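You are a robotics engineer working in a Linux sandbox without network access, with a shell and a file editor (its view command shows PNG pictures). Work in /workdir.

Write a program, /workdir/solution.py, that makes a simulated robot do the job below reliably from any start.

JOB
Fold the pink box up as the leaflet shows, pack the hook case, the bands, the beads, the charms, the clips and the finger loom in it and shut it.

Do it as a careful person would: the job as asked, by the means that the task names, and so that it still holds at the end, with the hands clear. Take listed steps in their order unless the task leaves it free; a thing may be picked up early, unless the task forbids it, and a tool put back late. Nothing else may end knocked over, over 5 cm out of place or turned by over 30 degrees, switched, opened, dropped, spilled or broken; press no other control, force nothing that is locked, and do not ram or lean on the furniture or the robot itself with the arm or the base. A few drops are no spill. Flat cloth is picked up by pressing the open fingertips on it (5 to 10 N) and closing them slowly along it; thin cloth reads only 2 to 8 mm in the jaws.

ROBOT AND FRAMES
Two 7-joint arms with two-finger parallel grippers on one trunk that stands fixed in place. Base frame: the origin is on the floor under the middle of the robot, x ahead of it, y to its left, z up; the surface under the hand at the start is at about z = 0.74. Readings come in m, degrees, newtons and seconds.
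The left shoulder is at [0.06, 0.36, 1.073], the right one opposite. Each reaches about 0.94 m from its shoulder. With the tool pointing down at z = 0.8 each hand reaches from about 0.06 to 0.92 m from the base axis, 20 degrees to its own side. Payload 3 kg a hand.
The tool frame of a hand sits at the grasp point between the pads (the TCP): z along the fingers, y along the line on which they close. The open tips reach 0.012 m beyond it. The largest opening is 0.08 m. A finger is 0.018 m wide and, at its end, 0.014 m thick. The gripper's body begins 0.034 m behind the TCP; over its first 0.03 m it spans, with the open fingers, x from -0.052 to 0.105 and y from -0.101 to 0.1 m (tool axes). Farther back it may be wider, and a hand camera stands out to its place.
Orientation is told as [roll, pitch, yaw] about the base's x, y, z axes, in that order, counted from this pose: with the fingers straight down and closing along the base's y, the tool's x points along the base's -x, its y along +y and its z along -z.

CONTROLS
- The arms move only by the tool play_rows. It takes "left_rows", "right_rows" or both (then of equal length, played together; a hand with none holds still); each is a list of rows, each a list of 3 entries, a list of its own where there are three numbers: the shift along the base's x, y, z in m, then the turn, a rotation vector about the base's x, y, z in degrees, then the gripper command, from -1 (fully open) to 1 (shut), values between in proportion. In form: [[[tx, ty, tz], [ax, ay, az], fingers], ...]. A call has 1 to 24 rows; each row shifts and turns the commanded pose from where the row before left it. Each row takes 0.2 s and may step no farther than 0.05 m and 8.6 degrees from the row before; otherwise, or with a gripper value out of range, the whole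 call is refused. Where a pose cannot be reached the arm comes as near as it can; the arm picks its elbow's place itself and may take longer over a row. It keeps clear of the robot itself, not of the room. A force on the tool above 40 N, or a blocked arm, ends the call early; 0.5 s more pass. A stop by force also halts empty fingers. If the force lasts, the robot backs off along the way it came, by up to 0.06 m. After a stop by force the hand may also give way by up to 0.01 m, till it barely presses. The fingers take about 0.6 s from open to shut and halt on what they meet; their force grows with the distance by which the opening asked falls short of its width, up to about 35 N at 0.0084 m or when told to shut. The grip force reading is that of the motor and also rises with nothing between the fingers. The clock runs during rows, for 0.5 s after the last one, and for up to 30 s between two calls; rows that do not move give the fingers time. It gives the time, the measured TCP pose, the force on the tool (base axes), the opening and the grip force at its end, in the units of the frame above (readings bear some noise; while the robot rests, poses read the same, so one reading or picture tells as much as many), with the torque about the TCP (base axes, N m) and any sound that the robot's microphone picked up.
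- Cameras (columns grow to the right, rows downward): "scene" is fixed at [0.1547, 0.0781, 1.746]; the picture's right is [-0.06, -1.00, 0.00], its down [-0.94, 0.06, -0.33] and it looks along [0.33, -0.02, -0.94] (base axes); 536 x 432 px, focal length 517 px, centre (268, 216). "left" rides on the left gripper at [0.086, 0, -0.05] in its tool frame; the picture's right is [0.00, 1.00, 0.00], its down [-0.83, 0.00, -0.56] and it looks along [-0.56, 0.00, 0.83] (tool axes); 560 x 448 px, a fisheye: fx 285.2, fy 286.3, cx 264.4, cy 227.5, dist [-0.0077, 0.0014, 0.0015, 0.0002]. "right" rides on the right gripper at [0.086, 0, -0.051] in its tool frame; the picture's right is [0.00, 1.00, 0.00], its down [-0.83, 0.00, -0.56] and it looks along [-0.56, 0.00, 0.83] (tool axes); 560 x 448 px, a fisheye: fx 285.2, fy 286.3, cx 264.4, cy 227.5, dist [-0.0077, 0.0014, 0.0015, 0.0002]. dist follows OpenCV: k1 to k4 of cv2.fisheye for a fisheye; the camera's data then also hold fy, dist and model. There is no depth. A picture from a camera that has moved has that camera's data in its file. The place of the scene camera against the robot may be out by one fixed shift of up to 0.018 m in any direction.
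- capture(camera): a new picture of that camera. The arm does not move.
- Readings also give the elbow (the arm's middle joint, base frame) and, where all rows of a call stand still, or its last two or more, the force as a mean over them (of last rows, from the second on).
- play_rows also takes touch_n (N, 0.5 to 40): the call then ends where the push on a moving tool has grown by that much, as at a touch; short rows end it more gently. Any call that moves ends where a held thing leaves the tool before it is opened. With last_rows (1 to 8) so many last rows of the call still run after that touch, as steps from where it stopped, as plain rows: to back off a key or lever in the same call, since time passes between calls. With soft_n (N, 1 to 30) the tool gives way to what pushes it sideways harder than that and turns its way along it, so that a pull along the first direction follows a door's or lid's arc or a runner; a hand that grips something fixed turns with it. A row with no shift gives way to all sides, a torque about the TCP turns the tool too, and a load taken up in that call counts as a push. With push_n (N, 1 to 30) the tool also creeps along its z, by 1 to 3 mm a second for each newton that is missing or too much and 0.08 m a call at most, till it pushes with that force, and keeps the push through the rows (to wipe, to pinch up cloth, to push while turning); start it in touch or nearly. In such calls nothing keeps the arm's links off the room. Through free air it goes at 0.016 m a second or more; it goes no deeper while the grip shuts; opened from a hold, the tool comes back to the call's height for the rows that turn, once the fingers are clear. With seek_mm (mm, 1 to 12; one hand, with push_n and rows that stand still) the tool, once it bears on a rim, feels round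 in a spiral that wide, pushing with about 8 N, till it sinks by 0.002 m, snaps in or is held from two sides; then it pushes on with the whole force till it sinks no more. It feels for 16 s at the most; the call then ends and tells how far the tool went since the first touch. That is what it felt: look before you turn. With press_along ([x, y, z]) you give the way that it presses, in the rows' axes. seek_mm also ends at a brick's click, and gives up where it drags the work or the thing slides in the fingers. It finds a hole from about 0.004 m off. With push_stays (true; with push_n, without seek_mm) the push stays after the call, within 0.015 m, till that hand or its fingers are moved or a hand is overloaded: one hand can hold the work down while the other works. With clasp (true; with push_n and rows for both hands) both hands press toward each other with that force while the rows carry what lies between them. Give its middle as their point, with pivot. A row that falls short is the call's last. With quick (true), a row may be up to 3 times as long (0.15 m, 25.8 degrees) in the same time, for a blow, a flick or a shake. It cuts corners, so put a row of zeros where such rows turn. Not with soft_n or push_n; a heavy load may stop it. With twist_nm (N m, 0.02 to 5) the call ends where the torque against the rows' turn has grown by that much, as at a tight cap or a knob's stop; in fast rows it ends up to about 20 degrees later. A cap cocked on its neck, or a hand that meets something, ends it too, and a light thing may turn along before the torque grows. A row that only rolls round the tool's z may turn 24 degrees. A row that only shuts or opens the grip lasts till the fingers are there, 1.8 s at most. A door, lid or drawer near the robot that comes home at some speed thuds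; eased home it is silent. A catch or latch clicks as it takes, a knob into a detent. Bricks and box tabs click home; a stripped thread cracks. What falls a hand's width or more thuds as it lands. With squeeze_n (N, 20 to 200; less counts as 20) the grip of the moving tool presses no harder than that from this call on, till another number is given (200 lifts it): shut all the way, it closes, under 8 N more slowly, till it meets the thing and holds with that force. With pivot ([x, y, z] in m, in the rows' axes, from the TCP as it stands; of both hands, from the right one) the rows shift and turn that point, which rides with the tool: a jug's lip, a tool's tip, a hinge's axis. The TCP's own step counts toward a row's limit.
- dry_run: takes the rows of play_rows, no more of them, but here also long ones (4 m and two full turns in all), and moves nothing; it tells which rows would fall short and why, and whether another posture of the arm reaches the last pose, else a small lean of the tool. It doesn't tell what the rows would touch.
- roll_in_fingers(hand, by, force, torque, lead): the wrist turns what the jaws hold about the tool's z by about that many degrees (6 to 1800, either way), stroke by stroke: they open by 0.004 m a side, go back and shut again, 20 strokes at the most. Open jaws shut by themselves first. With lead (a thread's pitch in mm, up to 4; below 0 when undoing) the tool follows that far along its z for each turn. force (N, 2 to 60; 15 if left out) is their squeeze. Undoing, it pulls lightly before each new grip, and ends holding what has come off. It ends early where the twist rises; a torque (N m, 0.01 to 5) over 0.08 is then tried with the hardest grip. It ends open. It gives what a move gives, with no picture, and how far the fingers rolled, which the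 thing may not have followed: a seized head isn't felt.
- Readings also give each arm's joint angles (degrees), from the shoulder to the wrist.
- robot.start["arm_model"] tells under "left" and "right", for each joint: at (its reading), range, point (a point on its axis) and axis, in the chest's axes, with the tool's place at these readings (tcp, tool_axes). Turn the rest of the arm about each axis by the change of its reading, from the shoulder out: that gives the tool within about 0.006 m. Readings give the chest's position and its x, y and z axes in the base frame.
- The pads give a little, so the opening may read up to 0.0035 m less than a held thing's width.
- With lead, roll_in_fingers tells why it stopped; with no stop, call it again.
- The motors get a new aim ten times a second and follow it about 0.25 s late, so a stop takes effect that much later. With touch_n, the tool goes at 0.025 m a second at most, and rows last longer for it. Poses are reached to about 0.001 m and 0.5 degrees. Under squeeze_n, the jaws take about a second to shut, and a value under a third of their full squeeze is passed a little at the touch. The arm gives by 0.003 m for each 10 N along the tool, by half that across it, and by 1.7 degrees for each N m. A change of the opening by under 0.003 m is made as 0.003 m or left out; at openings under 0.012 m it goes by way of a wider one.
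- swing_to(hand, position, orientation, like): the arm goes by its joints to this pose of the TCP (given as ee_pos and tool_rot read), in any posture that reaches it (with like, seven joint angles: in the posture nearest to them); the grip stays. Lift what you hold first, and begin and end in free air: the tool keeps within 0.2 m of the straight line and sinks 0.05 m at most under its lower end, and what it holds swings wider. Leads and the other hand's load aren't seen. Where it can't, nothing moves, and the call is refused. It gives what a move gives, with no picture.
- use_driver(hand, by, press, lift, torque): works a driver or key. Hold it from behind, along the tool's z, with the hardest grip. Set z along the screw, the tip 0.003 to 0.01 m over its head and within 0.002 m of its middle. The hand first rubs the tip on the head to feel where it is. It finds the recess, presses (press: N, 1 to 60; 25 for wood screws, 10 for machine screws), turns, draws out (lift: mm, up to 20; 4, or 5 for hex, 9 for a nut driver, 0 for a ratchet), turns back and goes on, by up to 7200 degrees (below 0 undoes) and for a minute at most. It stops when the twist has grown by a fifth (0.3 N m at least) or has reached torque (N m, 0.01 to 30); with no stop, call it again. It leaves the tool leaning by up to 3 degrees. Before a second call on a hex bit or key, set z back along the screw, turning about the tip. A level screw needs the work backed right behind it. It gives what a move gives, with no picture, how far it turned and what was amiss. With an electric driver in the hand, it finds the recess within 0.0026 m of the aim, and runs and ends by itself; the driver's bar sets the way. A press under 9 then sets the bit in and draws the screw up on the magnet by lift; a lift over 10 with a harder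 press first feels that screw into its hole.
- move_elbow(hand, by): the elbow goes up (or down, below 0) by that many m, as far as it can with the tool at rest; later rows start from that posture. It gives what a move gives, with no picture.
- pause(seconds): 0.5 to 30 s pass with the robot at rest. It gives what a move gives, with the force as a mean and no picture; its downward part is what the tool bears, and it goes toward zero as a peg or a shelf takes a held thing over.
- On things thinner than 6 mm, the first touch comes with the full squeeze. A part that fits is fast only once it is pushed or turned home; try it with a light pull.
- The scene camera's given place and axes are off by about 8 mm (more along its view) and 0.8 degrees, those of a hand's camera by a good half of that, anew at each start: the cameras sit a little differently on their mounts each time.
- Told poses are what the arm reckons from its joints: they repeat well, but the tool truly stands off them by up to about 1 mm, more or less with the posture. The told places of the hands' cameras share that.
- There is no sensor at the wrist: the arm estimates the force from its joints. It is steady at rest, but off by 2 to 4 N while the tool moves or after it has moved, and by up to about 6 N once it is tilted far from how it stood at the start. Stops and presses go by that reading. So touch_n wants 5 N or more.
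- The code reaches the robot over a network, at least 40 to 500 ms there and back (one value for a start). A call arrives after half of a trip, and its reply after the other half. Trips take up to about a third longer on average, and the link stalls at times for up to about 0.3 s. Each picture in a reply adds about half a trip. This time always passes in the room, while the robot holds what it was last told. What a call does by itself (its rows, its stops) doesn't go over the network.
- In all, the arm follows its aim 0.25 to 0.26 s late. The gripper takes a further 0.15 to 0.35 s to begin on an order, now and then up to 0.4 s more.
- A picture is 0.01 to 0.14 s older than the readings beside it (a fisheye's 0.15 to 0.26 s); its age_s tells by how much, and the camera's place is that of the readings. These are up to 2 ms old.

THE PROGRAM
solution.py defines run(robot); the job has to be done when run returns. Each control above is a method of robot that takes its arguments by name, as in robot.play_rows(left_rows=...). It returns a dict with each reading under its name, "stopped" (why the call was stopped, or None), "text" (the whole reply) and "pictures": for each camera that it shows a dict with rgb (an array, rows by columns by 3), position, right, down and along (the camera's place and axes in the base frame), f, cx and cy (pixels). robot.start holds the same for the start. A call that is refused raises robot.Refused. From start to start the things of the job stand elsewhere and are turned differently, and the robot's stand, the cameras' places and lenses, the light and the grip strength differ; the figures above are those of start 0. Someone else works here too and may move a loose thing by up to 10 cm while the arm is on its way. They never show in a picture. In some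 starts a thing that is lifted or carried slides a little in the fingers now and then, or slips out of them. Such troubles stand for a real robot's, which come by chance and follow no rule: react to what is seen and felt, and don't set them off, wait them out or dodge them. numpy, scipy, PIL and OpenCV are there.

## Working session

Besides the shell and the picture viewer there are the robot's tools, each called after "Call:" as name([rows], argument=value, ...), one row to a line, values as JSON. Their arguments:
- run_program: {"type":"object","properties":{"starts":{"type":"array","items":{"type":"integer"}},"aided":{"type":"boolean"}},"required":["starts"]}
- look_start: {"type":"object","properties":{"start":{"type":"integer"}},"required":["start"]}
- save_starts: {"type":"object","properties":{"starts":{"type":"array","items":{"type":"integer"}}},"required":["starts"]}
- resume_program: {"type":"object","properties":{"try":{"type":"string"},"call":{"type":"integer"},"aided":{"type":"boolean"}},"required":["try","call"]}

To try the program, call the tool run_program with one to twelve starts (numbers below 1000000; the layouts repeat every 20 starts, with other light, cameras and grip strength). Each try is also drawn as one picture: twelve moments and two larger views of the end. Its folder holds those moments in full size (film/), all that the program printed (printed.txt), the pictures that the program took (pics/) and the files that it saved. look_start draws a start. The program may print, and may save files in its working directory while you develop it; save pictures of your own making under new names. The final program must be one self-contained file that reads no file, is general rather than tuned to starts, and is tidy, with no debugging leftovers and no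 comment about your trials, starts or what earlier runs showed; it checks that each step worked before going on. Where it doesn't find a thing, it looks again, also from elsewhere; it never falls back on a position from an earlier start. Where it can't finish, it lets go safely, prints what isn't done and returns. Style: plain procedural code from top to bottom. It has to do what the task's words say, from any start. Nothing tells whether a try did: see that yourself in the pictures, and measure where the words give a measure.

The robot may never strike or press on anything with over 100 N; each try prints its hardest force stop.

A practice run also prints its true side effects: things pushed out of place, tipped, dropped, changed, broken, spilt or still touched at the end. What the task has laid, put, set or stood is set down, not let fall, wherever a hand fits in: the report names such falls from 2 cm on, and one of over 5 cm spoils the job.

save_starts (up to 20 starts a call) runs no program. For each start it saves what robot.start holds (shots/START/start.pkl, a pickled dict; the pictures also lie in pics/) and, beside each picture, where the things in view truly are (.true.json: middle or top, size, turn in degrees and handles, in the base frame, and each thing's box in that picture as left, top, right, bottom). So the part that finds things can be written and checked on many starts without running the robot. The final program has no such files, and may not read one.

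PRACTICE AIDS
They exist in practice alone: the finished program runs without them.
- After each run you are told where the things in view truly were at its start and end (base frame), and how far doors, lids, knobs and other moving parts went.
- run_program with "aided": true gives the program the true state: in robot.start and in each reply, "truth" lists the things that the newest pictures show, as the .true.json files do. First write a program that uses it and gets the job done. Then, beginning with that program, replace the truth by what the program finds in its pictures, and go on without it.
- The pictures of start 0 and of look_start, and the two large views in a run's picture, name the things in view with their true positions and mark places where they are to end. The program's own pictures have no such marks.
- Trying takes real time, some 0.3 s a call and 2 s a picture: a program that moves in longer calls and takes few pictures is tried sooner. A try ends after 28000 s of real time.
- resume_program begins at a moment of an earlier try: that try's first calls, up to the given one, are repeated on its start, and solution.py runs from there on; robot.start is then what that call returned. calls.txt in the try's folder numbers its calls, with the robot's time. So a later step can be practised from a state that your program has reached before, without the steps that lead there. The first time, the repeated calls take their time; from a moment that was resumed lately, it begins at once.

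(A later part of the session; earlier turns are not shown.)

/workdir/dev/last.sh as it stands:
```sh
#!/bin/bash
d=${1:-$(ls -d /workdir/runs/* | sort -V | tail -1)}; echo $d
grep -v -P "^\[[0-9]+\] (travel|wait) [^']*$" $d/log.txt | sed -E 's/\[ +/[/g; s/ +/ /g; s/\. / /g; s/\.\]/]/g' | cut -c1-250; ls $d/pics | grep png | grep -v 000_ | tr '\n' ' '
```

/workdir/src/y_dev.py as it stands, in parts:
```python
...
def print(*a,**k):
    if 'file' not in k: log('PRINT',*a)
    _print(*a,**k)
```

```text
truly, at the start (base frame, m): pink box middle [0.622, -0.101, 0.741], turned -1.0 degrees; hook case middle [0.565, -0.417, 0.748], turned 8.0 degrees; pink box inside top [0.622, -0.099, 0.743], turned -1.0 degrees; bands middle [0.429, 0.265, 0.75], turned 73.0 degrees; beads middle [0.542, 0.288, 0.75], turned -100.0 degrees; charms middle [0.757, 0.229, 0.75], turned 68.0 degrees; clips middle [0.435, -0.313, 0.748], turned -107.0 degrees; finger loom middle [0.573, -0.319, 0.751], turned 43.0 degrees; pink box left lid wing middle [0.531, 0.089, 0.741], turned to 0.0 degrees (shut 90.0, open 0.0); pink box lid flap middle [0.627, 0.17, 0.741], turned to 0.0 degrees (shut 90.0, open 0.0); pink box lid middle [0.625, 0.084, 0.741], turned to -0.0 degrees (shut 90.0, open 0.0); pink box left back ear middle [0.519, -0.005, 0.741], turned to 0.0 degrees (shut 90.0, open 0.0); pink box left front ear middle [0.516, -0.197, 0.741], turned to -0.0 degrees (shut 90.0, open 0.0); pink box back wall middle [0.624, -0.006, 0.741], turned to -0.0 degrees (shut 90.0, open 0.0); pink box inner wall middle [0.62, -0.25, 0.741], turned to 0.0 degrees (shut 90.0, open 0.0); pink box wall top middle [0.62, -0.223, 0.741], turned to -0.0 degrees (shut 90.0, open 0.0)
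truly, at the end (base frame, m): pink box middle [0.536, -0.116, 0.741], turned 0.0 degrees; pink box inside top [0.536, -0.114, 0.743], turned 0.0 degrees; pink box wall top middle [0.536, -0.185, 0.789], turned to 89.1 degrees (shut 90.0, open 0.0); pink box front wall middle [0.536, -0.188, 0.765], turned to 89.4 degrees (shut 90.0, open 0.0); pink box inner wall middle [0.536, -0.181, 0.765], turned to 90.1 degrees (shut 90.0, open 0.0); pink box lid flap middle [0.536, -0.176, 0.768], turned to 86.3 degrees (shut 90.0, open 0.0); pink box left side middle [0.454, -0.116, 0.765], turned to 89.3 degrees (shut 90.0, open 0.0); pink box left lid wing middle [0.459, -0.111, 0.77], turned to 90.0 degrees (shut 90.0, open 0.0); pink box lid middle [0.536, -0.109, 0.788], turned to 93.3 degrees (shut 90.0, open 0.0); pink box right side middle [0.618, -0.117, 0.765], turned to 89.3 degrees (shut 90.0, open 0.0); pink box left back ear middle [0.481, -0.047, 0.765], turned to 89.4 degrees (shut 90.0, open 0.0); pink box back wall middle [0.537, -0.043, 0.765], turned to 87.3 degrees (shut 90.0, open 0.0)
truly, parts that move: pink box left lid wing turns from 90 (shut) to 0 (open) degrees: 0 at the start, 0 to 159.9 on the way, 90 at the end; pink box lid flap turns from 90 (shut) to 0 (open) degrees: 0 at the start, 0 to 99.4 on the way, 86.3 at the end; pink box lid turns from 90 (shut) to 0 (open) degrees: -0 at the start, -0.1 to 93.3 on the way, 93.3 at the end; pink box left back ear turns from 90 (shut) to 0 (open) degrees: 0 at the start, -27.5 to 161 on the way, 89.4 at the end; pink box left front ear turns from 90 (shut) to 0 (open) degrees: -0 at the start, -27 to 146.9 on the way, 89.6 at the end; pink box back wall turns from 90 (shut) to 0 (open) degrees: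 -0 at the start, -0.2 to 90.6 on the way, 87.3 at the end; pink box inner wall turns from 90 (shut) to 0 (open) degrees: 0 at the start, 0 to 109.1 on the way, 90.1 at the end; pink box wall top turns from 90 (shut) to 0 (open) degrees: -0 at the start, -0.3 to 98.3 on the way, 89.1 at the end
The box is folded, packed and shut.

start 306: the program ran to its end; ended at 749 s after 425 calls; force stops 0; side effects: none; picture: runs/081_start306/film.png
truly, at the start (base frame, m): pink box middle [0.369, 0.067, 0.741], turned -16.0 degrees; hook case middle [0.54, -0.113, 0.748], turned -123.0 degrees; pink box inside top [0.369, 0.069, 0.743], turned -16.0 degrees; bands middle [0.581, 0.491, 0.75], turned 32.0 degrees; beads middle [0.382, 0.446, 0.75], turned -19.0 degrees; charms middle [0.458, 0.495, 0.75], turned 23.0 degrees; clips middle [0.434, -0.182, 0.748], turned 75.0 degrees; finger loom middle [0.352, -0.252, 0.751], turned -109.0 degrees; pink box lid flap middle [0.443, 0.328, 0.741], turned to 0.0 degrees (shut 90.0, open 0.0); pink box lid middle [0.419, 0.246, 0.741], turned to 0.0 degrees (shut 90.0, open 0.0); pink box right front ear middle [0.443, -0.055, 0.741], turned to -0.0 degrees (shut 90.0, open 0.0); pink box right lid wing middle [0.511, 0.223, 0.741], turned to 0.0 degrees (shut 90.0, open 0.0); pink box left lid wing middle [0.329, 0.274, 0.741], turned to 0.0 degrees (shut 90.0, open 0.0); pink box right side middle [0.47, 0.039, 0.741], turned to -0.0 degrees (shut 90.0, open 0.0); pink box front wall middle [0.343, -0.024, 0.741], turned to -0.0 degrees (shut 90.0, open 0.0); pink box wall top middle [0.335, -0.05, 0.741], turned to -0.0 degrees (shut 90.0, open 0.0)
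truly, at the end (base frame, m): pink box middle [0.441, -0.118, 0.741], turned 0.0 degrees; pink box inside top [0.441, -0.116, 0.743], turned 0.0 degrees; pink box wall top middle [0.441, -0.186, 0.789], turned to 88.1 degrees (shut 90.0, open 0.0); pink box front wall middle [0.441, -0.189, 0.765], turned to 89.4 degrees (shut 90.0, open 0.0); pink box lid flap middle [0.441, -0.178, 0.767], turned to 86.1 degrees (shut 90.0, open 0.0); pink box lid middle [0.441, -0.11, 0.787], turned to 93.5 degrees (shut 90.0, open 0.0); pink box right side middle [0.522, -0.117, 0.765], turned to 89.4 degrees (shut 90.0, open 0.0); pink box right lid wing middle [0.517, -0.113, 0.77], turned to 91.1 degrees (shut 90.0, open 0.0); pink box left side middle [0.359, -0.118, 0.765], turned to 89.4 degrees (shut 90.0, open 0.0); pink box left lid wing middle [0.364, -0.113, 0.77], turned to 91.0 degrees (shut 90.0, open 0.0); leaflet middle [0.706, 0.177, 0.873], turned -96.0 degrees; pink box back wall middle [0.441, -0.045, 0.765], turned to 87.4 degrees (shut 90.0, open 0.0); pink box left back ear middle [0.385, -0.049, 0.765], turned to 89.4 degrees (shut 90.0, open 0.0)
truly, parts that move: pink box lid flap turns from 90 (shut) to 0 (open) degrees: 0 at the start, 0 to 101.5 on the way, 86.1 at the end; pink box lid turns from 90 (shut) to 0 (open) degrees: 0 at the start, 0 to 93.5 on the way, 93.5 at the end; pink box right front ear turns from 90 (shut) to 0 (open) degrees: -0 at the start, -23.2 to 145.2 on the way, 89.6 at the end; pink box right lid wing turns from 90 (shut) to 0 (open) degrees: 0 at the start, 0 to 162.1 on the way, 91.1 at the end; pink box left lid wing turns from 90 (shut) to 0 (open) degrees: 0 at the start, 0 to 161.3 on the way, 91 at the end;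 pink box right side turns from 90 (shut) to 0 (open) degrees: -0 at the start, -0 to 146.5 on the way, 89.4 at the end; pink box front wall turns from 90 (shut) to 0 (open) degrees: -0 at the start, -0.1 to 91.1 on the way, 89.4 at the end; pink box wall top turns from 90 (shut) to 0 (open) degrees: -0 at the start, -0.3 to 97.9 on the way, 88.1 at the end
The clips slipped out of the fingers.
The box is folded, packed and shut.

start 308: the program ran to its end; ended at 880 s after 486 calls; force stops 2, the hardest at 40 N; side effects: none; picture: runs/081_start308/film.png
truly, at the start (base frame, m): pink box middle [0.604, -0.026, 0.741], turned -16.0 degrees; hook case middle [0.732, -0.243, 0.748], turned -72.0 degrees; pink box inside top [0.605, -0.024, 0.743], turned -16.0 degrees; bands middle [0.444, 0.082, 0.75], turned 131.0 degrees; beads middle [0.495, 0.386, 0.75], turned 154.0 degrees; charms middle [0.553, 0.284, 0.75], turned -47.0 degrees; clips middle [0.494, -0.248, 0.748], turned -36.0 degrees; finger loom middle [0.421, -0.082, 0.751], turned 52.0 degrees; pink box inner wall middle [0.564, -0.169, 0.741], turned to 0.0 degrees (shut 90.0, open 0.0); pink box wall top middle [0.571, -0.143, 0.741], turned to -0.0 degrees (shut 90.0, open 0.0); pink box left lid wing middle [0.564, 0.181, 0.741], turned to 0.0 degrees (shut 90.0, open 0.0); pink box front wall middle [0.578, -0.118, 0.741], turned to -0.0 degrees (shut 90.0, open 0.0); pink box left front ear middle [0.477, -0.091, 0.741], turned to -0.0 degrees (shut 90.0, open 0.0); pink box lid flap middle [0.678, 0.235, 0.741], turned to 0.0 degrees (shut 90.0, open 0.0); pink box left back ear middle [0.529, 0.094, 0.741], turned to 0.0 degrees (shut 90.0, open 0.0); pink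 box lid middle [0.654, 0.152, 0.741], turned to 0.0 degrees (shut 90.0, open 0.0)
truly, at the end (base frame, m): pink box middle [0.561, -0.115, 0.741], turned -2.0 degrees; pink box inside top [0.561, -0.113, 0.743], turned -2.0 degrees; pink box wall top middle [0.558, -0.184, 0.789], turned to 87.6 degrees (shut 90.0, open 0.0); pink box front wall middle [0.558, -0.187, 0.765], turned to 89.4 degrees (shut 90.0, open 0.0); pink box inner wall middle [0.558, -0.18, 0.766], turned to 91.5 degrees (shut 90.0, open 0.0); pink box lid flap middle [0.559, -0.175, 0.768], turned to 86.5 degrees (shut 90.0, open 0.0); pink box left side middle [0.479, -0.112, 0.765], turned to 89.3 degrees (shut 90.0, open 0.0); pink box left lid wing middle [0.485, -0.108, 0.77], turned to 94.0 degrees (shut 90.0, open 0.0); pink box lid middle [0.561, -0.108, 0.788], turned to 93.1 degrees (shut 90.0, open 0.0); pink box right side middle [0.642, -0.118, 0.765], turned to 89.3 degrees (shut 90.0, open 0.0); pink box left back ear middle [0.508, -0.045, 0.765], turned to 89.4 degrees (shut 90.0, open 0.0); pink box back wall middle [0.563, -0.042, 0.765], turned to 87.4 degrees (shut 90.0, open 0.0)
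truly, parts that move: pink box inner wall turns from 90 (shut) to 0 (open) degrees: 0 at the start, 0 to 108.9 on the way, 91.5 at the end; pink box wall top turns from 90 (shut) to 0 (open) degrees: -0 at the start, -0.3 to 98 on the way, 87.6 at the end; pink box left lid wing turns from 90 (shut) to 0 (open) degrees: 0 at the start, 0 to 166.7 on the way, 94 at the end; pink box front wall turns from 90 (shut) to 0 (open) degrees: -0 at the start, -0 to 91 on the way, 89.4 at the end; pink box left front ear turns from 90 (shut) to 0 (open) degrees: -0 at the start, -27.8 to 150.4 on the way, 89.6 at the end; pink box lid flap turns from 90 (shut) to 0 (open) degrees: 0 at the start, 0 to 98.9 on the way, 86.5 at the end; pink box left back ear turns from 90 (shut) to 0 (open) degrees: 0 at the start, -27.8 to 163.6 on the way, 89.4 at the end; pink box lid turns from 90 (shut) to 0 (open) degrees: 0 at the start, 0 to 93.1 on the way, 93.1 at the end
Trying again: a hand ran into something.
Trying again: a hand ran into something.
The box is folded, packed and shut.

start 309: the program ran to its end; ended at 724 s after 409 calls; force stops 0; side effects: none; picture: runs/081_start309/film.png
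truly, at the start (base frame, m): pink box middle [0.469, 0.052, 0.741], turned 2.0 degrees; hook case middle [0.499, -0.255, 0.748], turned -94.0 degrees; pink box inside top [0.469, 0.053, 0.743], turned 2.0 degrees; bands middle [0.357, 0.463, 0.75], turned 56.0 degrees; beads middle [0.456, 0.556, 0.75], turned 76.0 degrees; charms middle [0.464, 0.417, 0.75], turned -15.0 degrees; clips middle [0.311, -0.136, 0.748], turned -26.0 degrees; finger loom middle [0.425, -0.198, 0.751], turned -59.0 degrees; pink box lid flap middle [0.459, 0.322, 0.741], turned to 0.0 degrees (shut 90.0, open 0.0); pink box right lid wing middle [0.557, 0.243, 0.741], turned to 0.0 degrees (shut 90.0, open 0.0); pink box lid middle [0.462, 0.237, 0.741], turned to -0.0 degrees (shut 90.0, open 0.0); pink box right front ear middle [0.577, -0.042, 0.741], turned to -0.0 degrees (shut 90.0, open 0.0); pink box left lid wing middle [0.367, 0.236, 0.741], turned to 0.0 degrees (shut 90.0, open 0.0); pink box inner wall middle [0.474, -0.097, 0.741], turned to 0.0 degrees (shut 90.0, open 0.0); pink box wall top middle [0.473, -0.07, 0.741], turned to -0.0 degrees (shut 90.0, open 0.0); pink box front wall middle [0.472, -0.044, 0.741], turned to -0.0 degrees (shut 90.0, open 0.0)
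truly, at the end (base frame, m): pink box middle [0.439, -0.118, 0.741], turned 1.0 degrees; pink box inside top [0.439, -0.116, 0.743], turned 1.0 degrees; pink box wall top middle [0.44, -0.186, 0.789], turned to 89.2 degrees (shut 90.0, open 0.0); pink box front wall middle [0.44, -0.189, 0.765], turned to 89.4 degrees (shut 90.0, open 0.0); pink box lid flap middle [0.44, -0.178, 0.769], turned to 86.8 degrees (shut 90.0, open 0.0); pink box lid middle [0.439, -0.11, 0.788], turned to 92.8 degrees (shut 90.0, open 0.0); pink box right lid wing middle [0.515, -0.112, 0.771], turned to 92.8 degrees (shut 90.0, open 0.0); pink box right side middle [0.521, -0.117, 0.765], turned to 89.2 degrees (shut 90.0, open 0.0); pink box left lid wing middle [0.362, -0.114, 0.771], turned to 91.0 degrees (shut 90.0, open 0.0); pink box left side middle [0.357, -0.119, 0.765], turned to 89.5 degrees (shut 90.0, open 0.0); pink box back wall middle [0.438, -0.045, 0.765], turned to 87.3 degrees (shut 90.0, open 0.0); pink box left back ear middle [0.383, -0.05, 0.765], turned to 89.4 degrees (shut 90.0, open 0.0); leaflet middle [0.822, 0.163, 0.873], turned -106.0 degrees
truly, parts that move: pink box lid flap turns from 90 (shut) to 0 (open) degrees: 0 at the start, 0 to 104.1 on the way, 86.8 at the end; pink box right lid wing turns from 90 (shut) to 0 (open) degrees: 0 at the start, 0 to 165.2 on the way, 92.8 at the end; pink box lid turns from 90 (shut) to 0 (open) degrees: -0 at the start, -0.1 to 92.8 on the way, 92.8 at the end; pink box right front ear turns from 90 (shut) to 0 (open) degrees: -0 at the start, -24.8 to 146.4 on the way, 89.6 at the end; pink box left lid wing turns from 90 (shut) to 0 (open) degrees: 0 at the start, 0 to 161.3 on the way, 91 at the end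; pink box inner wall turns from 90 (shut) to 0 (open) degrees: 0 at the start, 0 to 108.3 on the way, 89.9 at the end; pink box wall top turns from 90 (shut) to 0 (open) degrees: -0 at the start, -0.2 to 98.2 on the way, 89.2 at the end; pink box front wall turns from 90 (shut) to 0 (open) degrees: -0 at the start, -0.1 to 90.9 on the way, 89.4 at the end
The box is folded, packed and shut.

start 310: the program ran to its end; ended at 769 s after 446 calls; force stops 0; side effects: none; picture: runs/081_start310/film.png
truly, at the start (base frame, m): pink box middle [0.379, 0.131, 0.741], turned -22.0 degrees; hook case middle [0.408, -0.239, 0.748], turned 3.0 degrees; pink box inside top [0.38, 0.133, 0.743], turned -22.0 degrees; bands middle [0.507, 0.479, 0.75], turned -88.0 degrees; beads middle [0.299, 0.435, 0.75], turned -51.0 degrees; charms middle [0.383, 0.415, 0.75], turned 42.0 degrees; clips middle [0.629, -0.169, 0.748], turned 21.0 degrees; finger loom middle [0.57, -0.072, 0.751], turned 67.0 degrees; leaflet middle [0.768, 0.105, 0.873], turned -90.0 degrees; pink box lid middle [0.45, 0.303, 0.741], turned to -0.0 degrees (shut 90.0, open 0.0); pink box left lid wing middle [0.363, 0.341, 0.741], turned to 0.0 degrees (shut 90.0, open 0.0); pink box lid flap middle [0.482, 0.382, 0.741], turned to 0.0 degrees (shut 90.0, open 0.0); pink box back wall middle [0.415, 0.219, 0.741], turned to -0.0 degrees (shut 90.0, open 0.0); pink box left back ear middle [0.318, 0.259, 0.741], turned to 0.0 degrees (shut 90.0, open 0.0); pink box right lid wing middle [0.538, 0.269, 0.741], turned to 0.0 degrees (shut 90.0, open 0.0); pink box right back ear middle [0.512, 0.179, 0.741], turned to 0.0 degrees (shut 90.0, open 0.0)
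truly, at the end (base frame, m): pink box middle [0.441, -0.115, 0.741], turned 1.0 degrees; pink box inside top [0.441, -0.113, 0.743], turned 1.0 degrees; pink box wall top middle [0.442, -0.183, 0.789], turned to 87.5 degrees (shut 90.0, open 0.0); pink box front wall middle [0.442, -0.186, 0.765], turned to 89.4 degrees (shut 90.0, open 0.0); pink box inner wall middle [0.442, -0.179, 0.766], turned to 91.6 degrees (shut 90.0, open 0.0); pink box lid flap middle [0.442, -0.175, 0.77], turned to 86.9 degrees (shut 90.0, open 0.0); pink box lid middle [0.441, -0.107, 0.789], turned to 92.6 degrees (shut 90.0, open 0.0); pink box right lid wing middle [0.518, -0.109, 0.771], turned to 90.6 degrees (shut 90.0, open 0.0); pink box right side middle [0.523, -0.114, 0.765], turned to 89.2 degrees (shut 90.0, open 0.0); pink box left lid wing middle [0.364, -0.111, 0.771], turned to 90.1 degrees (shut 90.0, open 0.0); pink box left side middle [0.359, -0.115, 0.765], turned to 89.2 degrees (shut 90.0, open 0.0); pink box back wall middle [0.44, -0.042, 0.765], turned to 87.3 degrees (shut 90.0, open 0.0); pink box left back ear middle [0.385, -0.047, 0.765], turned to 89.4 degrees (shut 90.0, open 0.0); leaflet middle [0.768, 0.105, 0.873], turned -90.0 degrees
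truly, parts that move: pink box lid turns from 90 (shut) to 0 (open) degrees: -0 at the start, -0.1 to 92.6 on the way, 92.6 at the end; pink box left lid wing turns from 90 (shut) to 0 (open) degrees: 0 at the start, 0 to 160 on the way, 90.1 at the end; pink box lid flap turns from 90 (shut) to 0 (open) degrees: 0 at the start, 0 to 100.4 on the way, 86.9 at the end; pink box back wall turns from 90 (shut) to 0 (open) degrees: -0 at the start, -0.2 to 90.6 on the way, 87.3 at the end; pink box left back ear turns from 90 (shut) to 0 (open) degrees: 0 at the start, -27.8 to 159.9 on the way, 89.4 at the end; pink box right lid wing turns from 90 (shut) to 0 (open) degrees: 0 at the start, 0 to 161.8 on the way, 90.6 at the end; pink box right back ear turns from 90 (shut) to 0 (open) degrees: 0 at the start, -22.8 to 162.6 on the way, 89.4 at the end; pink box right side turns from 90 (shut) to 0 (open) degrees: -0 at the start, -0 to 146.2 on the way, 89.2 at the end
The box is folded, packed and shut.

start 314: the program ran to its end; ended at 890 s after 428 calls; force stops 0; side effects: none; picture: runs/081_start314/film.png
truly, at the start (base frame, m): pink box middle [0.577, 0.083, 0.741], turned 19.0 degrees; hook case middle [0.632, -0.212, 0.748], turned 41.0 degrees; pink box inside top [0.577, 0.085, 0.743], turned 19.0 degrees; bands middle [0.569, 0.451, 0.75], turned -179.0 degrees; beads middle [0.682, 0.341, 0.75], turned 88.0 degrees; charms middle [0.509, 0.514, 0.75], turned -7.0 degrees; clips middle [0.474, -0.137, 0.748], turned 178.0 degrees; finger loom middle [0.469, -0.195, 0.751], turned 152.0 degrees; pink box inner wall middle [0.626, -0.057, 0.741], turned to 0.0 degrees (shut 90.0, open 0.0); pink box wall top middle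 [0.617, -0.032, 0.741], turned to -0.0 degrees (shut 90.0, open 0.0); pink box front wall middle [0.609, -0.007, 0.741], turned to -0.0 degrees (shut 90.0, open 0.0); pink box right front ear middle [0.709, 0.025, 0.741], turned to -0.0 degrees (shut 90.0, open 0.0); pink box left front ear middle [0.51, -0.043, 0.741], turned to -0.0 degrees (shut 90.0, open 0.0); pink box right side middle [0.677, 0.118, 0.741], turned to -0.0 degrees (shut 90.0, open 0.0); pink box left side middle [0.478, 0.049, 0.741], turned to -0.0 degrees (shut 90.0, open 0.0); leaflet middle [0.835, 0.179, 0.873], turned -91.0 degrees
truly, at the end (base frame, m): pink box middle [0.538, -0.117, 0.741], turned 0.0 degrees; pink box inside top [0.538, -0.115, 0.743], turned 0.0 degrees; pink box wall top middle [0.538, -0.185, 0.789], turned to 88.8 degrees (shut 90.0, open 0.0); pink box front wall middle [0.538, -0.189, 0.765], turned to 89.4 degrees (shut 90.0, open 0.0); pink box inner wall middle [0.538, -0.181, 0.765], turned to 90.4 degrees (shut 90.0, open 0.0); pink box lid flap middle [0.538, -0.177, 0.765], turned to 85.4 degrees (shut 90.0, open 0.0); pink box left side middle [0.456, -0.116, 0.765], turned to 89.5 degrees (shut 90.0, open 0.0); pink box left lid wing middle [0.461, -0.112, 0.769], turned to 90.0 degrees (shut 90.0, open 0.0); pink box lid middle [0.538, -0.11, 0.786], turned to 94.3 degrees (shut 90.0, open 0.0); pink box right side middle [0.62, -0.117, 0.765], turned to 89.5 degrees (shut 90.0, open 0.0); pink box left back ear middle [0.483, -0.048, 0.765], turned to 89.5 degrees (shut 90.0, open 0.0); pink box back wall middle [0.538, -0.044, 0.765], turned to 87.4 degrees (shut 90.0, open 0.0); leaflet middle [0.835, 0.179, 0.873], turned -91.0 degrees
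truly, parts that move: pink box inner wall turns from 90 (shut) to 0 (open) degrees: 0 at the start, 0 to 100.4 on the way, 90.4 at the end; pink box wall top turns from 90 (shut) to 0 (open) degrees: -0 at the start, -0.2 to 98.1 on the way, 88.8 at the end; pink box front wall turns from 90 (shut) to 0 (open) degrees: -0 at the start, -0.1 to 90.9 on the way, 89.4 at the end; pink box right front ear turns from 90 (shut) to 0 (open) degrees: -0 at the start, -19.4 to 144.3 on the way, 89.6 at the end; pink box left front ear turns from 90 (shut) to 0 (open) degrees: -0 at the start, -27.8 to 146.2 on the way, 89.6 at the end; pink box right side turns from 90 (shut) to 0 (open) degrees: -0 at the start, -0 to 145 on the way, 89.5 at the end; pink box left side turns from 90 (shut) to 0 (open) degrees: -0 at the start, -0 to 148.2 on the way, 89.5 at the end; pink box back wall turns from 90 (shut) to 0 (open) degrees: -0 at the start, -1 to 90.6 on the way, 87.4 at the end
The box is folded, packed and shut.

start 315: the program ran to its end; ended at 773 s after 435 calls; force stops 0; side effects: none; picture: runs/081_start315/film.png
truly, at the start (base frame, m): pink box middle [0.394, 0.063, 0.741], turned -6.0 degrees; hook case middle [0.468, -0.212, 0.748], turned -88.0 degrees; pink box inside top [0.394, 0.065, 0.743], turned -6.0 degrees; bands middle [0.603, 0.307, 0.75], turned -42.0 degrees; beads middle [0.294, 0.354, 0.75], turned 80.0 degrees; charms middle [0.26, 0.234, 0.75], turned 177.0 degrees; clips middle [0.291, -0.231, 0.748], turned 111.0 degrees; finger loom middle [0.401, -0.372, 0.751], turned 142.0 degrees; pink box right lid wing middle [0.508, 0.24, 0.741], turned to 0.0 degrees (shut 90.0, open 0.0); leaflet middle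 [0.679, -0.021, 0.873], turned -106.0 degrees; pink box right back ear middle [0.508, 0.146, 0.741], turned to 0.0 degrees (shut 90.0, open 0.0); pink box lid flap middle [0.422, 0.332, 0.741], turned to 0.0 degrees (shut 90.0, open 0.0); pink box lid middle [0.413, 0.247, 0.741], turned to -0.0 degrees (shut 90.0, open 0.0); pink box right front ear middle [0.488, -0.045, 0.741], turned to -0.0 degrees (shut 90.0, open 0.0); pink box back wall middle [0.404, 0.158, 0.741], turned to -0.0 degrees (shut 90.0, open 0.0); pink box right side middle [0.499, 0.052, 0.741], turned to -0.0 degrees (shut 90.0, open 0.0)
truly, at the end (base frame, m): pink box middle [0.385, -0.122, 0.741], turned 0.0 degrees; pink box inside top [0.385, -0.12, 0.743], turned 0.0 degrees; pink box wall top middle [0.385, -0.19, 0.789], turned to 85.1 degrees (shut 90.0, open 0.0); pink box front wall middle [0.385, -0.193, 0.765], turned to 89.4 degrees (shut 90.0, open 0.0); pink box inner wall middle [0.385, -0.186, 0.766], turned to 94.0 degrees (shut 90.0, open 0.0); pink box lid flap middle [0.385, -0.182, 0.77], turned to 87.2 degrees (shut 90.0, open 0.0); pink box right side middle [0.467, -0.122, 0.765], turned to 89.2 degrees (shut 90.0, open 0.0); pink box lid middle [0.385, -0.114, 0.789], turned to 92.4 degrees (shut 90.0, open 0.0); pink box left lid wing middle [0.308, -0.117, 0.771], turned to 91.3 degrees (shut 90.0, open 0.0); pink box left side middle [0.303, -0.121, 0.765], turned to 89.2 degrees (shut 90.0, open 0.0); pink box back wall middle [0.385, -0.049, 0.765], turned to 87.3 degrees (shut 90.0, open 0.0); leaflet middle [0.684, -0.019, 0.873], turned -105.0 degrees
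truly, parts that move: pink box right lid wing turns from 90 (shut) to 0 (open) degrees: 0 at the start, 0 to 163.1 on the way, 91.9 at the end; pink box right back ear turns from 90 (shut) to 0 (open) degrees: 0 at the start, -20.4 to 162.4 on the way, 89.9 at the end; pink box lid flap turns from 90 (shut) to 0 (open) degrees: 0 at the start, 0 to 124.7 on the way, 87.2 at the end; pink box lid turns from 90 (shut) to 0 (open) degrees: -0 at the start, -0.1 to 92.4 on the way, 92.4 at the end; pink box right front ear turns from 90 (shut) to 0 (open) degrees: -0 at the start, -20 to 146.7 on the way, 89.6 at the end; pink box back wall turns from 90 (shut) to 0 (open) degrees: -0 at the start, -0.7 to 90.6 on the way, 87.3 at the end; pink box right side turns from 90 (shut) to 0 (open) degrees: -0 at the start, -0 to 145.3 on the way, 89.2 at the end; pink box left lid wing turns from 90 (shut) to 0 (open) degrees: 0 at the start, 0 to 161.2 on the way, 91.3 at the end
The box is folded, packed and shut.

start 316: the program ran to its end; ended at 781 s after 410 calls; force stops 0; side effects: none; picture: runs/081_start316/film.png
truly, at the start (base frame, m): pink box middle [0.405, -0.016, 0.741], turned 18.0 degrees; hook case middle [0.463, -0.296, 0.748], turned 59.0 degrees; pink box inside top [0.405, -0.015, 0.743], turned 18.0 degrees; bands middle [0.323, 0.355, 0.75], turned 44.0 degrees; beads middle [0.513, 0.381, 0.75], turned 28.0 degrees; charms middle [0.395, 0.431, 0.75], turned 53.0 degrees; clips middle [0.541, -0.209, 0.748], turned 124.0 degrees; finger loom middle [0.371, -0.287, 0.751], turned 32.0 degrees; pink box inner wall middle [0.452, -0.157, 0.741], turned to -0.0 degrees (shut 90.0, open 0.0); pink box wall top middle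 [0.444, -0.132, 0.741], turned to -0.0 degrees (shut 90.0, open 0.0); pink box right front ear middle [0.536, -0.076, 0.741], turned to -0.0 degrees (shut 90.0, open 0.0); pink box front wall middle [0.435, -0.107, 0.741], turned to -0.0 degrees (shut 90.0, open 0.0); pink box right lid wing middle [0.436, 0.192, 0.741], turned to 0.0 degrees (shut 90.0, open 0.0); pink box left front ear middle [0.336, -0.142, 0.741], turned to -0.0 degrees (shut 90.0, open 0.0); pink box right side middle [0.505, 0.017, 0.741], turned to -0.0 degrees (shut 90.0, open 0.0); pink box lid flap middle [0.32, 0.241, 0.741], turned to 0.0 degrees (shut 90.0, open 0.0)
truly, at the end (base frame, m): pink box middle [0.442, -0.115, 0.741], turned 0.0 degrees; pink box inside top [0.442, -0.114, 0.743], turned 0.0 degrees; pink box wall top middle [0.442, -0.184, 0.789], turned to 89.4 degrees (shut 90.0, open 0.0); pink box front wall middle [0.442, -0.187, 0.765], turned to 89.4 degrees (shut 90.0, open 0.0); pink box inner wall middle [0.442, -0.18, 0.765], turned to 89.7 degrees (shut 90.0, open 0.0); pink box lid flap middle [0.442, -0.176, 0.768], turned to 86.4 degrees (shut 90.0, open 0.0); pink box lid middle [0.442, -0.108, 0.788], turned to 93.2 degrees (shut 90.0, open 0.0); pink box right side middle [0.524, -0.115, 0.765], turned to 89.3 degrees (shut 90.0, open 0.0); pink box left lid wing middle [0.365, -0.111, 0.77], turned to 91.6 degrees (shut 90.0, open 0.0); pink box left side middle [0.36, -0.116, 0.765], turned to 89.3 degrees (shut 90.0, open 0.0); pink box back wall middle [0.441, -0.043, 0.765], turned to 87.3 degrees (shut 90.0, open 0.0); pink box left back ear middle [0.386, -0.047, 0.765], turned to 89.4 degrees (shut 90.0, open 0.0); leaflet middle [0.752, 0.091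, 0.873], turned -91.0 degrees
truly, parts that move: pink box inner wall turns from 90 (shut) to 0 (open) degrees: -0 at the start, -0 to 108.7 on the way, 89.7 at the end; pink box wall top turns from 90 (shut) to 0 (open) degrees: -0 at the start, -0.2 to 98.2 on the way, 89.4 at the end; pink box right front ear turns from 90 (shut) to 0 (open) degrees: -0 at the start, -21.9 to 144.7 on the way, 89.6 at the end; pink box front wall turns from 90 (shut) to 0 (open) degrees: -0 at the start, -0.2 to 91 on the way, 89.4 at the end; pink box right lid wing turns from 90 (shut) to 0 (open) degrees: 0 at the start, 0 to 164.1 on the way, 92.3 at the end; pink box left front ear turns from 90 (shut) to 0 (open) degrees: -0 at the start, -27.8 to 146.2 on the way, 89.6 at the end; pink box right side turns from 90 (shut) to 0 (open) degrees: -0 at the start, -0 to 146 on the way, 89.3 at the end; pink box lid flap turns from 90 (shut) to 0 (open) degrees: 0 at the start, 0 to 101 on the way, 86.4 at the end
The box is folded, packed and shut.

start 318: the program ran to its end; ended at 96 s after 69 calls; force stops 0; side effects: none; picture: runs/081_start318/film.png
truly, at the start (base frame, m): pink box middle [0.44, -0.077, 0.741], turned -156.0 degrees; hook case middle [0.342, -0.243, 0.748], turned -64.0 degrees; pink box inside top [0.441, -0.079, 0.743], turned -156.0 degrees; bands middle [0.305, 0.217, 0.75], turned -74.0 degrees; beads middle [0.414, 0.266, 0.75], turned -40.0 degrees; charms middle [0.549, 0.272, 0.75], turned 86.0 degrees; clips middle [0.266, -0.317, 0.748], turned 9.0 degrees; finger loom middle [0.348, -0.395, 0.751], turned 126.0 degrees; pink box left front ear middle [0.498, 0.054, 0.741], turned to -0.0 degrees (shut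 90.0, open 0.0); leaflet middle [0.757, 0.006, 0.873], turned -85.0 degrees; pink box lid flap middle [0.548, -0.326, 0.741], turned to 0.0 degrees (shut 90.0, open 0.0); pink box left side middle [0.537, -0.036, 0.741], turned to -0.0 degrees (shut 90.0, open 0.0); pink box lid middle [0.514, -0.247, 0.741], turned to 0.0 degrees (shut 90.0, open 0.0); pink box left lid wing middle [0.602, -0.212, 0.741], turned to 0.0 degrees (shut 90.0, open 0.0); pink box inner wall middle [0.381, 0.059, 0.741], turned to 0.0 degrees (shut 90.0, open 0.0); pink box wall top middle [0.392, 0.035, 0.741], turned to -0.0 degrees (shut 90.0, open 0.0)
truly, at the end (base frame, m): pink box middle [0.442, -0.074, 0.742], turned -155.0 degrees; hook case middle [0.27, -0.214, 0.748], turned -64.0 degrees; pink box inside top [0.443, -0.075, 0.743], turned -155.0 degrees; bands middle [0.461, 0.36, 0.75], turned -55.0 degrees; beads middle [0.414, 0.266, 0.75], turned -40.0 degrees; charms middle [0.549, 0.272, 0.75], turned 86.0 degrees; clips middle [0.266, -0.317, 0.748], turned 9.0 degrees; finger loom middle [0.348, -0.395, 0.751], turned 126.0 degrees; pink box right lid wing middle [0.434, -0.284, 0.742], turned to 0.0 degrees (shut 90.0, open 0.0); pink box lid flap middle [0.555, -0.32, 0.742], turned to -0.0 degrees (shut 90.0, open 0.0); pink box lid middle [0.519, -0.242, 0.742], turned to 0.0 degrees (shut 90.0, open 0.0); pink box right back ear middle [0.386, -0.204, 0.742], turned to -0.0 degrees (shut 90.0, open 0.0); pink box back wall middle [0.482, -0.16, 0.742], turned to -0.0 degrees (shut 90.0, open 0.0); pink box left lid wing middle [0.607, -0.206, 0.741], turned to 0.0 degrees (shut 90.0, open 0.0); pink box right side middle [0.347, -0.118, 0.742], turned to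 -0.1 degrees (shut 90.0, open 0.0); pink box left back ear middle [0.577, -0.116, 0.742], turned to 0.0 degrees (shut 90.0, open 0.0)
truly, parts that move: pink box left front ear turns from 90 (shut) to 0 (open) degrees: -0 at the start, -0 to -0 on the way, 0 at the end; pink box lid flap turns from 90 (shut) to 0 (open) degrees: 0 at the start, 0 to 0 on the way, -0 at the end; pink box left side turns from 90 (shut) to 0 (open) degrees: -0 at the start, -0 to -0 on the way, -0 at the end; pink box lid turns from 90 (shut) to 0 (open) degrees: 0 at the start, 0 to 0 on the way, 0 at the end; pink box left lid wing turns from 90 (shut) to 0 (open) degrees: 0 at the start, 0 to 0 on the way, 0 at the end; pink box inner wall turns from 90 (shut) to 0 (open) degrees: 0 at the start, 0 to 0 on the way, -0 at the end; pink box wall top turns from 90 (shut) to 0 (open) degrees: -0 at the start, -0 to -0 on the way, -0 at the end; pink box front wall turns from 90 (shut) to 0 (open) degrees: -0 at the start, -0 to -0 on the way, 0 at the end
Stopped: the hook case cannot be picked up. Not done: laying the blank straight, raising the sides, folding the ears, rolling the front wall, folding the wings and the flap, packing, shutting the lid.
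```

```bash
cd /workdir; dev/last.sh runs/081_start303 | tail -62
```

```text
[329] grip<close_on f[-75 -366.3 4.7] F[3 1 2] g42 |[0 1 2] 0 0
[330] cap left |[0 1 2] 0 0
INHAND beads -8 10034
[331] grip<pick f[-75 -366.3 4.7] F[3 1 2] g63 |[0 1 2] 0 0
[332] travel<pictures f[-75.6 -365.7 115.7] F[1 2 0] g63 |[0 1 2] 0 0
[333] cap left |[0 1 2] 0 0
[333] THING beads err [-1.6 0.9] 0 floor 0
[334] close_on<attempt f[-75.4 -368.9 29.6] F[2 2 0] g63 |[0 1 2] 0 0
[335] close_on<attempt f[-75.9 -368.5 4.9] F[2 1 1] g63 |[0 1 2] 0 0
[336] grip<close_on f[-75.9 -368.6 5 ] F[2 1 1] g42 |[0 1 2] 0 0
[337] cap left |[0 1 2] 0 0
INHAND beads -8 10066
[338] grip<pick f[-75.9 -368.6 5 ] F[2 1 1] g63 |[0 1 2] 0 0
[339] travel<pictures f[-76.4 -368.6 115.6] F[1 1 0] g63 |[0 1 2] 0 0
[340] cap left |[0 1 2] 0 0
[340] THING beads err [-0.4 0.8] 0 floor 0
[341] close_on<attempt f[-75.8 -370.3 29.6] F[1 3 0] g63 |[0 1 2] 0 0
[342] close_on<attempt f[-75.4 -370 5.4] F[2 2 0] g63 |[0 1 2] 0 0
[343] grip<close_on f[-75.4 -370.1 5 ] F[2 2 0] g42 |[0 1 2] 0 0
[344] cap left |[0 1 2] 0 0
INHAND beads -8 10084
[345] grip<pick f[-75.4 -370.1 5 ] F[2 2 0] g63 |[0 1 2] 0 0
[346] travel<pictures f[-75.7 -370.2 115.3] F[1 3 0] g63 |[0 1 2] 0 0
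[347] cap left |[0 1 2] 0 0
[347] THING beads err [-0.8 0.7] 0 floor 0
[348] close_on<attempt f[-75.4 -372.2 30.4] F[2 2 1] g63 |[0 1 2] 0 0
[349] close_on<attempt f[-75.8 -371.8 4.3] F[3 1 1] g63 |[0 1 2] 0 0
[350] grip<close_on f[-75.9 -371.8 4.5] F[3 1 1] g42 |[0 1 2] 0 0
[351] cap left |[0 1 2] 0 0
INHAND beads -8 10006
[352] grip<pick f[-75.9 -371.8 4.5] F[3 1 1] g63 |[0 1 2] 0 0
[353] travel<pictures f[-76.1 -371.9 115.3] F[1 1 -1] g63 |[0 1 2] 0 0
[354] cap left |[0 1 2] 0 0
[354] THING beads err [-0.7 0.7] 0 floor 0
[355] close_on<attempt f[-75.4 -374.3 29.3] F[2 3 0] g63 |[0 1 2] 0 0
[356] close_on<attempt f[-75.4 -373.9 5 ] F[2 2 1] g63 |[0 1 2] 0 0
[357] grip<close_on f[-75.4 -374 5 ] F[2 2 1] g42 |[0 1 2] 0 0
[358] cap left |[0 1 2] 0 0
INHAND beads -8 10235
[359] grip<pick f[-75.4 -374 5 ] F[2 2 1] g63 |[0 1 2] 0 0
[360] travel<pictures f[-76.2 -374.6 115.1] F[2 2 1] g63 |[0 1 2] 0 0
[361] cap left |[0 1 2] 0 0
[361] THING beads err [-1.1 0.3] 0 floor 0
[362] close_on<attempt f[-76.3 -375.9 29.8] F[1 1 1] g63 |[0 1 2] 0 0
[363] close_on<attempt f[-76 -375.3 5.1] F[1 3 0] g63 |[0 1 2] 0 0
[364] grip<close_on f[-76 -375.4 5.2] F[1 3 0] g42 |[0 1 2] 0 0
[365] cap left |[0 1 2] 0 0
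INHAND beads -8 10295
[366] grip<pick f[-76 -375.4 5.2] F[1 3 0] g63 |[0 1 2] 0 0
[367] travel<pictures f[-75.9 -375.5 115.2] F[1 1 2] g63 |[0 1 2] 0 0
[368] cap left |[0 1 2] 0 0
[368] THING beads err [-1.2 0.6] 0 floor 0
[369] close_on<attempt f[-76.1 -376.9 29.5] F[1 2 -1] g63 |[0 1 2] 0 0
[370] close_on<attempt f[-76.1 -377 5 ] F[0 2 1] g63 |[0 1 2] 0 0
[371] grip<close_on f[-76.1 -377.2 5.2] F[1 2 1] g42 |[0 1 2] 0 0
[372] cap left |[0 1 2] 0 0
INHAND beads -8 10220
[373] grip<pick f[-76.1 -377.2 5.2] F[1 2 1] g63 |[0 1 2] 0 0
PRINT Stopped: the beads cannot be picked up Not done: packing, shutting the lid.
[374] travel<retire f[-33 -255.2 171 ] F[1 3 0] g60 |[0 1 2] 0 0
END t=714 fasi=89 nesi=89 fafrea=90 nefrea=90 fabaea=92 nebaea=93 frwa=89 wato=88 inwa=91 bawa=-0 li=0 fawi=94 newi=92 fl=44
005_left.png 006_right.png 009_left.png 010_right.png 012_left.png 013_right.png 016_left.png 017_right.png 021_right.png 026_right.png 029_right.png 038_left.png 043_left.png 045_left.png 054_right.png 059_right.png 061_right.png 069_left.png 070_right.png 088_left.png 089_right.png 092_left.png 093_right.png 095_left.png 096_right.png 118_left.png 119_right.png 145_left.png 146_right.png 155_left.png 156_right.png 176_left.png 177_right.png 196_left.png 197_right.png 203_left.png 204_right.png 226_left.png 227_right.png 250_left.png 251_right.png 259_left.png 260_right.png 281_left.png 282_right.png 307_left.png 308_right.png 328_left.png 329_right.png 332_left.png 336_left.png 338_left.png 349_left.png 353_left.png 355_left.png 366_left.png 370_left.png 373_left.png 377_left.png 380_left.png 384_left.png 387_left.png 391_left.png 395_left.png 399_left.png 402_left.png 406_left.png 409_left.png 413_left.png 416_left.png 421_left.png 424_scene.png 
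```

```bash
cd /workdir; dev/last.sh runs/081_start318 | tail -70
```

```text
PLACE [430 35 0] edge 236.0 leaflet [682.3 -209.2 645.7 209.2] mirror -1
[14] STEP 1 t=19
[15] travel<retire l[19.3 404.5 169.8] F[1 -2 -2] g60 |[10 112 1] 24 0
[16] travel<pictures f[-125.3 -182.6 114.5] F[0 0 0] g63 |[10 112 1] 24 0
[17] cap left |[10 112 1] 24 0
[17] THING bands err [0.6 0.8] 0 floor 0
[18] close_on<attempt f[-124.4 -182.9 31.6] F[0 -1 1] g63 |[10 112 1] 24 0
[19] close_on<attempt f[-125.2 -182.7 6.5] F[0 0 0] g63 |[10 112 1] 24 0
[20] grip<close_on f[-125 -182.8 6.3] F[0 0 1] g42 |[10 112 1] 24 0
[21] cap left |[10 112 1] 24 0
INHAND bands -2 7417
[22] travel<lift_to f[30.1 -326.1 67.6] F[-1 0 1] g42 |[10 112 1] 24 0
[23] cap left |[10 112 1] 24 0
INHAND bands -2 7527
[24] lower<attempt f[29.9 -324.6 31.9] F[-1 0 0] g42 |[10 112 1] 24 0
[25] lower<attempt f[29.9 -325 6.5] F[-2 1 0] g42 |[10 112 1] 24 0
[26] grip<release f[29.9 -325 6.5] F[-2 1 1] g50 |[10 112 1] 24 0
[27] release<carry f[30.5 -325.5 32.3] F[-2 2 0] g50 |[10 112 1] 24 0
[28] travel<retire f[19.6 -335.1 170.2] F[0 1 0] g60 |[10 112 1] 24 0
[29] travel<pictures l[-87.3 275.7 114 ] F[3 -1 -4] g40 |[10 112 1] 24 0
[30] cap right |[10 112 1] 24 0
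[30] THING hook case err [0 0.8] -0 floor 0
[31] close_on<attempt l[-88.6 275.8 28.6] F[1 0 -1] g40 |[10 112 1] 24 0
[32] close_on<attempt l[-88.4 275.7 4.2] F[1 -2 0] g40 |[10 112 2] 24 0
[33] grip<close_on l[-89 276 3.3] F[2 -2 -2] g0 |[4 115 2] 23 0
[34] grip<pick l[-88.9 276 3.3] F[2 -2 -2] g40 |[12 109 2] 25 0
[35] travel<pictures l[-87.9 276 113.7] F[1 -1 -5] g40 |[12 109 2] 25 0
[36] cap right |[12 109 2] 25 0
[36] THING hook case err [-2 2.2] 2 floor 0 SHIFTED [-74 30.5]
[37] travel<pictures l[-162.7 246.1 114.2] F[3 -1 -3] g40 |[12 109 2] 25 0
[38] cap right |[12 109 2] 25 0
[38] THING hook case err [-1.1 1.8] 1 floor 0
[39] close_on<attempt l[-161.5 245.7 30.4] F[3 -2 -3] g40 |[12 109 2] 25 0
[40] close_on<attempt l[-161.7 245.5 10.1] F[2 -3 -2] g40 ["stopped in row 5 (right hand): the force on the tool changed by as much as was asked; the commanded pose now lies on the row's line, as far along as the tool go"] |[12 109 2] 25 0
[41] grip<pick l[-161.8 245.6 10.1] F[2 -3 -1] g40 |[12 109 2] 25 0
[42] travel<pictures l[-161.5 247.4 114.9] F[0 0 -4] g40 |[12 109 2] 25 0
[43] cap right |[12 109 2] 25 0
[43] THING hook case err [-0.9 1.3] 1 floor 0
[44] close_on<attempt l[-160.8 248.6 31.6] F[2 0 -1] g40 |[12 109 2] 25 0
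[45] close_on<attempt l[-160.4 248.2 10 ] F[1 -1 -2] g40 ["stopped in row 5 (right hand): the force on the tool changed by as much as was asked; the commanded pose now lies on the row's line, as far along as the tool go"] |[12 109 2] 25 0
[46] grip<pick l[-160.4 248.2 10 ] F[1 -1 -2] g40 |[12 109 2] 25 0
[47] travel<pictures l[-162 247.6 114.4] F[1 0 -3] g40 |[12 109 2] 25 0
[48] cap right |[12 109 2] 25 0
[48] THING hook case err [-0.9 1.4] 1 floor 0
[49] close_on<attempt l[-160.9 247.4 31.3] F[2 -1 -1] g40 |[12 109 2] 25 0
[50] close_on<attempt l[-161.3 247.5 9.1] F[-1 1 8] g39 |[12 109 2] 25 0
[51] grip<pick l[-161.3 247.5 9.1] F[-1 0 8] g40 |[12 109 2] 25 0
[52] unload<travel l[-161.4 247.7 11.3] F[1 -2 -1] g40 |[12 109 2] 25 0
[53] travel<pictures l[-161.8 247.3 115.3] F[2 0 -4] g40 |[12 109 2] 25 0
[54] cap right |[12 109 2] 25 0
[54] THING hook case err [-1.1 1.5] 1 floor 0
[55] close_on<attempt l[-161.7 247.6 31.9] F[1 0 -1] g40 |[12 109 2] 25 0
[56] close_on<attempt l[-160.9 247.1 10.1] F[2 1 -2] g40 ["stopped in row 5 (right hand): the force on the tool changed by as much as was asked; the commanded pose now lies on the row's line, as far along as the tool go"] |[12 109 2] 25 0
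[57] grip<pick l[-160.9 247.1 10.1] F[2 1 -2] g40 |[12 109 2] 25 0
[58] travel<pictures l[-161.8 247.6 115 ] F[0 0 -5] g40 |[12 109 2] 25 0
[59] cap right |[12 109 2] 25 0
[59] THING hook case err [-1 1.1] 1 floor 0
[60] close_on<attempt l[-161.6 247.9 31.1] F[0 -1 -3] g40 |[12 109 2] 25 0
[61] close_on<attempt l[-161.5 247.4 9.6] F[1 0 2] g40 ["stopped in row 5 (right hand): the force on the tool changed by as much as was asked; the commanded pose now lies on the row's line, as far along as the tool go"] |[12 109 2] 25 0
[62] grip<pick l[-162 247.8 9.8] F[2 -1 -2] g40 |[12 109 2] 25 0
[63] travel<pictures l[-161.7 248.5 114.9] F[2 -2 -4] g40 |[12 109 2] 25 0
[64] cap right |[12 109 2] 25 0
[64] THING hook case err [-1 1.3] 1 floor 0
[65] close_on<attempt l[-161.6 248.1 31.2] F[1 0 0] g40 |[12 109 2] 25 0
[66] close_on<attempt l[-160.7 247.9 9.7] F[1 2 -1] g40 ["stopped in row 5 (right hand): the force on the tool changed by as much as was asked; the commanded pose now lies on the row's line, as far along as the tool go"] |[12 109 2] 25 0
[67] grip<pick l[-160.9 247.8 10.1] F[0 0 -1] g40 |[12 109 2] 25 0
PRINT Stopped: the hook case cannot be picked up Not done: laying the blank straight, raising the sides, folding the ears, rolling the front wall, folding the wings and the flap, packing, shutting the lid.
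[68] travel<retire l[19 405.4 170.1] F[0 -1 -4] g60 |[12 109 2] 25 0
END t=96 nesi=-0 fafrea=0 nefrea=0 fabaea=0 nebaea=-0 frwa=0 wato=-0 inwa=-0 bawa=-0 li=0 fawi=0 newi=0 fl=-0
005_left.png 006_right.png 009_left.png 010_right.png 012_left.png 013_right.png 016_left.png 017_right.png 021_left.png 026_left.png 028_left.png 037_right.png 045_right.png 047_right.png 053_right.png 059_right.png 066_right.png 072_right.png 078_right.png 085_scene.png 
```

```bash
cd /workdir; grep -h INHAND runs/08[01]_*/log.txt | awk '{n=$2; if(NF==5)n=$2$3; print n, $(NF-1)}' | sort | uniq -c | awk '{a[$2]=a[$2]" "$3":"$1} END{for(k in a)print k,a[k]}'; grep INHAND runs/081_start303/log.txt | tr '\n' ';'; cat dev/mont.py; python3 - <<'E'
import json
for l in open('runs/081_start318/joints.txt'):
    r=json.loads(l)
    if r['n'] in (32,40,45,50): print(r['n'],r['right_ee_pos'],r['right_tool_rot'])
E
```

```text
beads  -10:1 -2:15 -4:13 -6:3 -8:7 0:9
bands  -2:23 -4:1 0:18 2:4
clips  0:10 2:20 4:16 6:7
charms  -2:8 -4:1 0:32 2:3
fingerloom  2:29 4:19 6:6
hookcase  -2:3 0:12 2:33 4:5 6:1
INHAND hook case 2 10849;INHAND hook case 2 10795;INHAND finger loom 2 7357;INHAND finger loom 4 7552;INHAND clips 2 2167;INHAND clips 2 2845;INHAND charms -2 8171;INHAND charms -2 6610;INHAND bands 0 8773;INHAND bands -2 7667;INHAND beads -10 10162;INHAND beads -8 10034;INHAND beads -8 10066;INHAND beads -8 10084;INHAND beads -8 10006;INHAND beads -8 10235;INHAND beads -8 10295;INHAND beads -8 10220;import sys,glob
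from PIL import Image
import numpy as np
d=sys.argv[1]; pat=sys.argv[2]; crop=[int(v) for v in sys.argv[3].split(',')] if len(sys.argv)>3 else None; sc=float(sys.argv[4]) if len(sys.argv)>4 else 1; cols=int(sys.argv[5]) if len(sys.argv)>5 else 3
fs=[f for f in sorted(glob.glob(f'{d}/{pat}.png')) if '/000_' not in f]
ims=[Image.open(f).convert('RGB') for f in fs]
if crop: ims=[i.crop(crop) for i in ims]
ims=[i.resize((int(i.width*sc),int(i.height*sc)),Image.LANCZOS) for i in ims]
w=max(i.width for i in ims);h=max(i.height for i in ims); cols=min(cols,len(ims)); rows=-(-len(ims)//cols)
o=Image.new('RGB',(w*cols,h*rows))
for k,i in enumerate(ims): o.paste(i,(k%cols*w,k//cols*h))
o.save('/workdir/view/m.png'); print([f.split('/')[-1] for f in fs])
32 [0.342, -0.2405, 0.7562] [2.1, 0.0, 116.2]
40 [0.271, -0.2085, 0.7616] [15.9, 2.6, 117.2]
45 [0.2723, -0.2113, 0.7615] [15.6, 2.4, 116.9]
50 [0.2713, -0.2108, 0.7607] [14.8, 1.8, 116.8]
```

```bash
cd /workdir; python3 - <<'E'
from PIL import Image
fs=['runs/081_start303/pics/380_left.png','runs/081_start303/pics/377_left.png','runs/081_start303/pics/353_left.png','runs/081_start318/pics/047_right.png']
im=Image.new('RGB',(1120,896))
for i,f in enumerate(fs): im.paste(Image.open(f),((i%2)*560,(i//2)*448))
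im.save('view/m.png')
E
```

```text
(no output)
```

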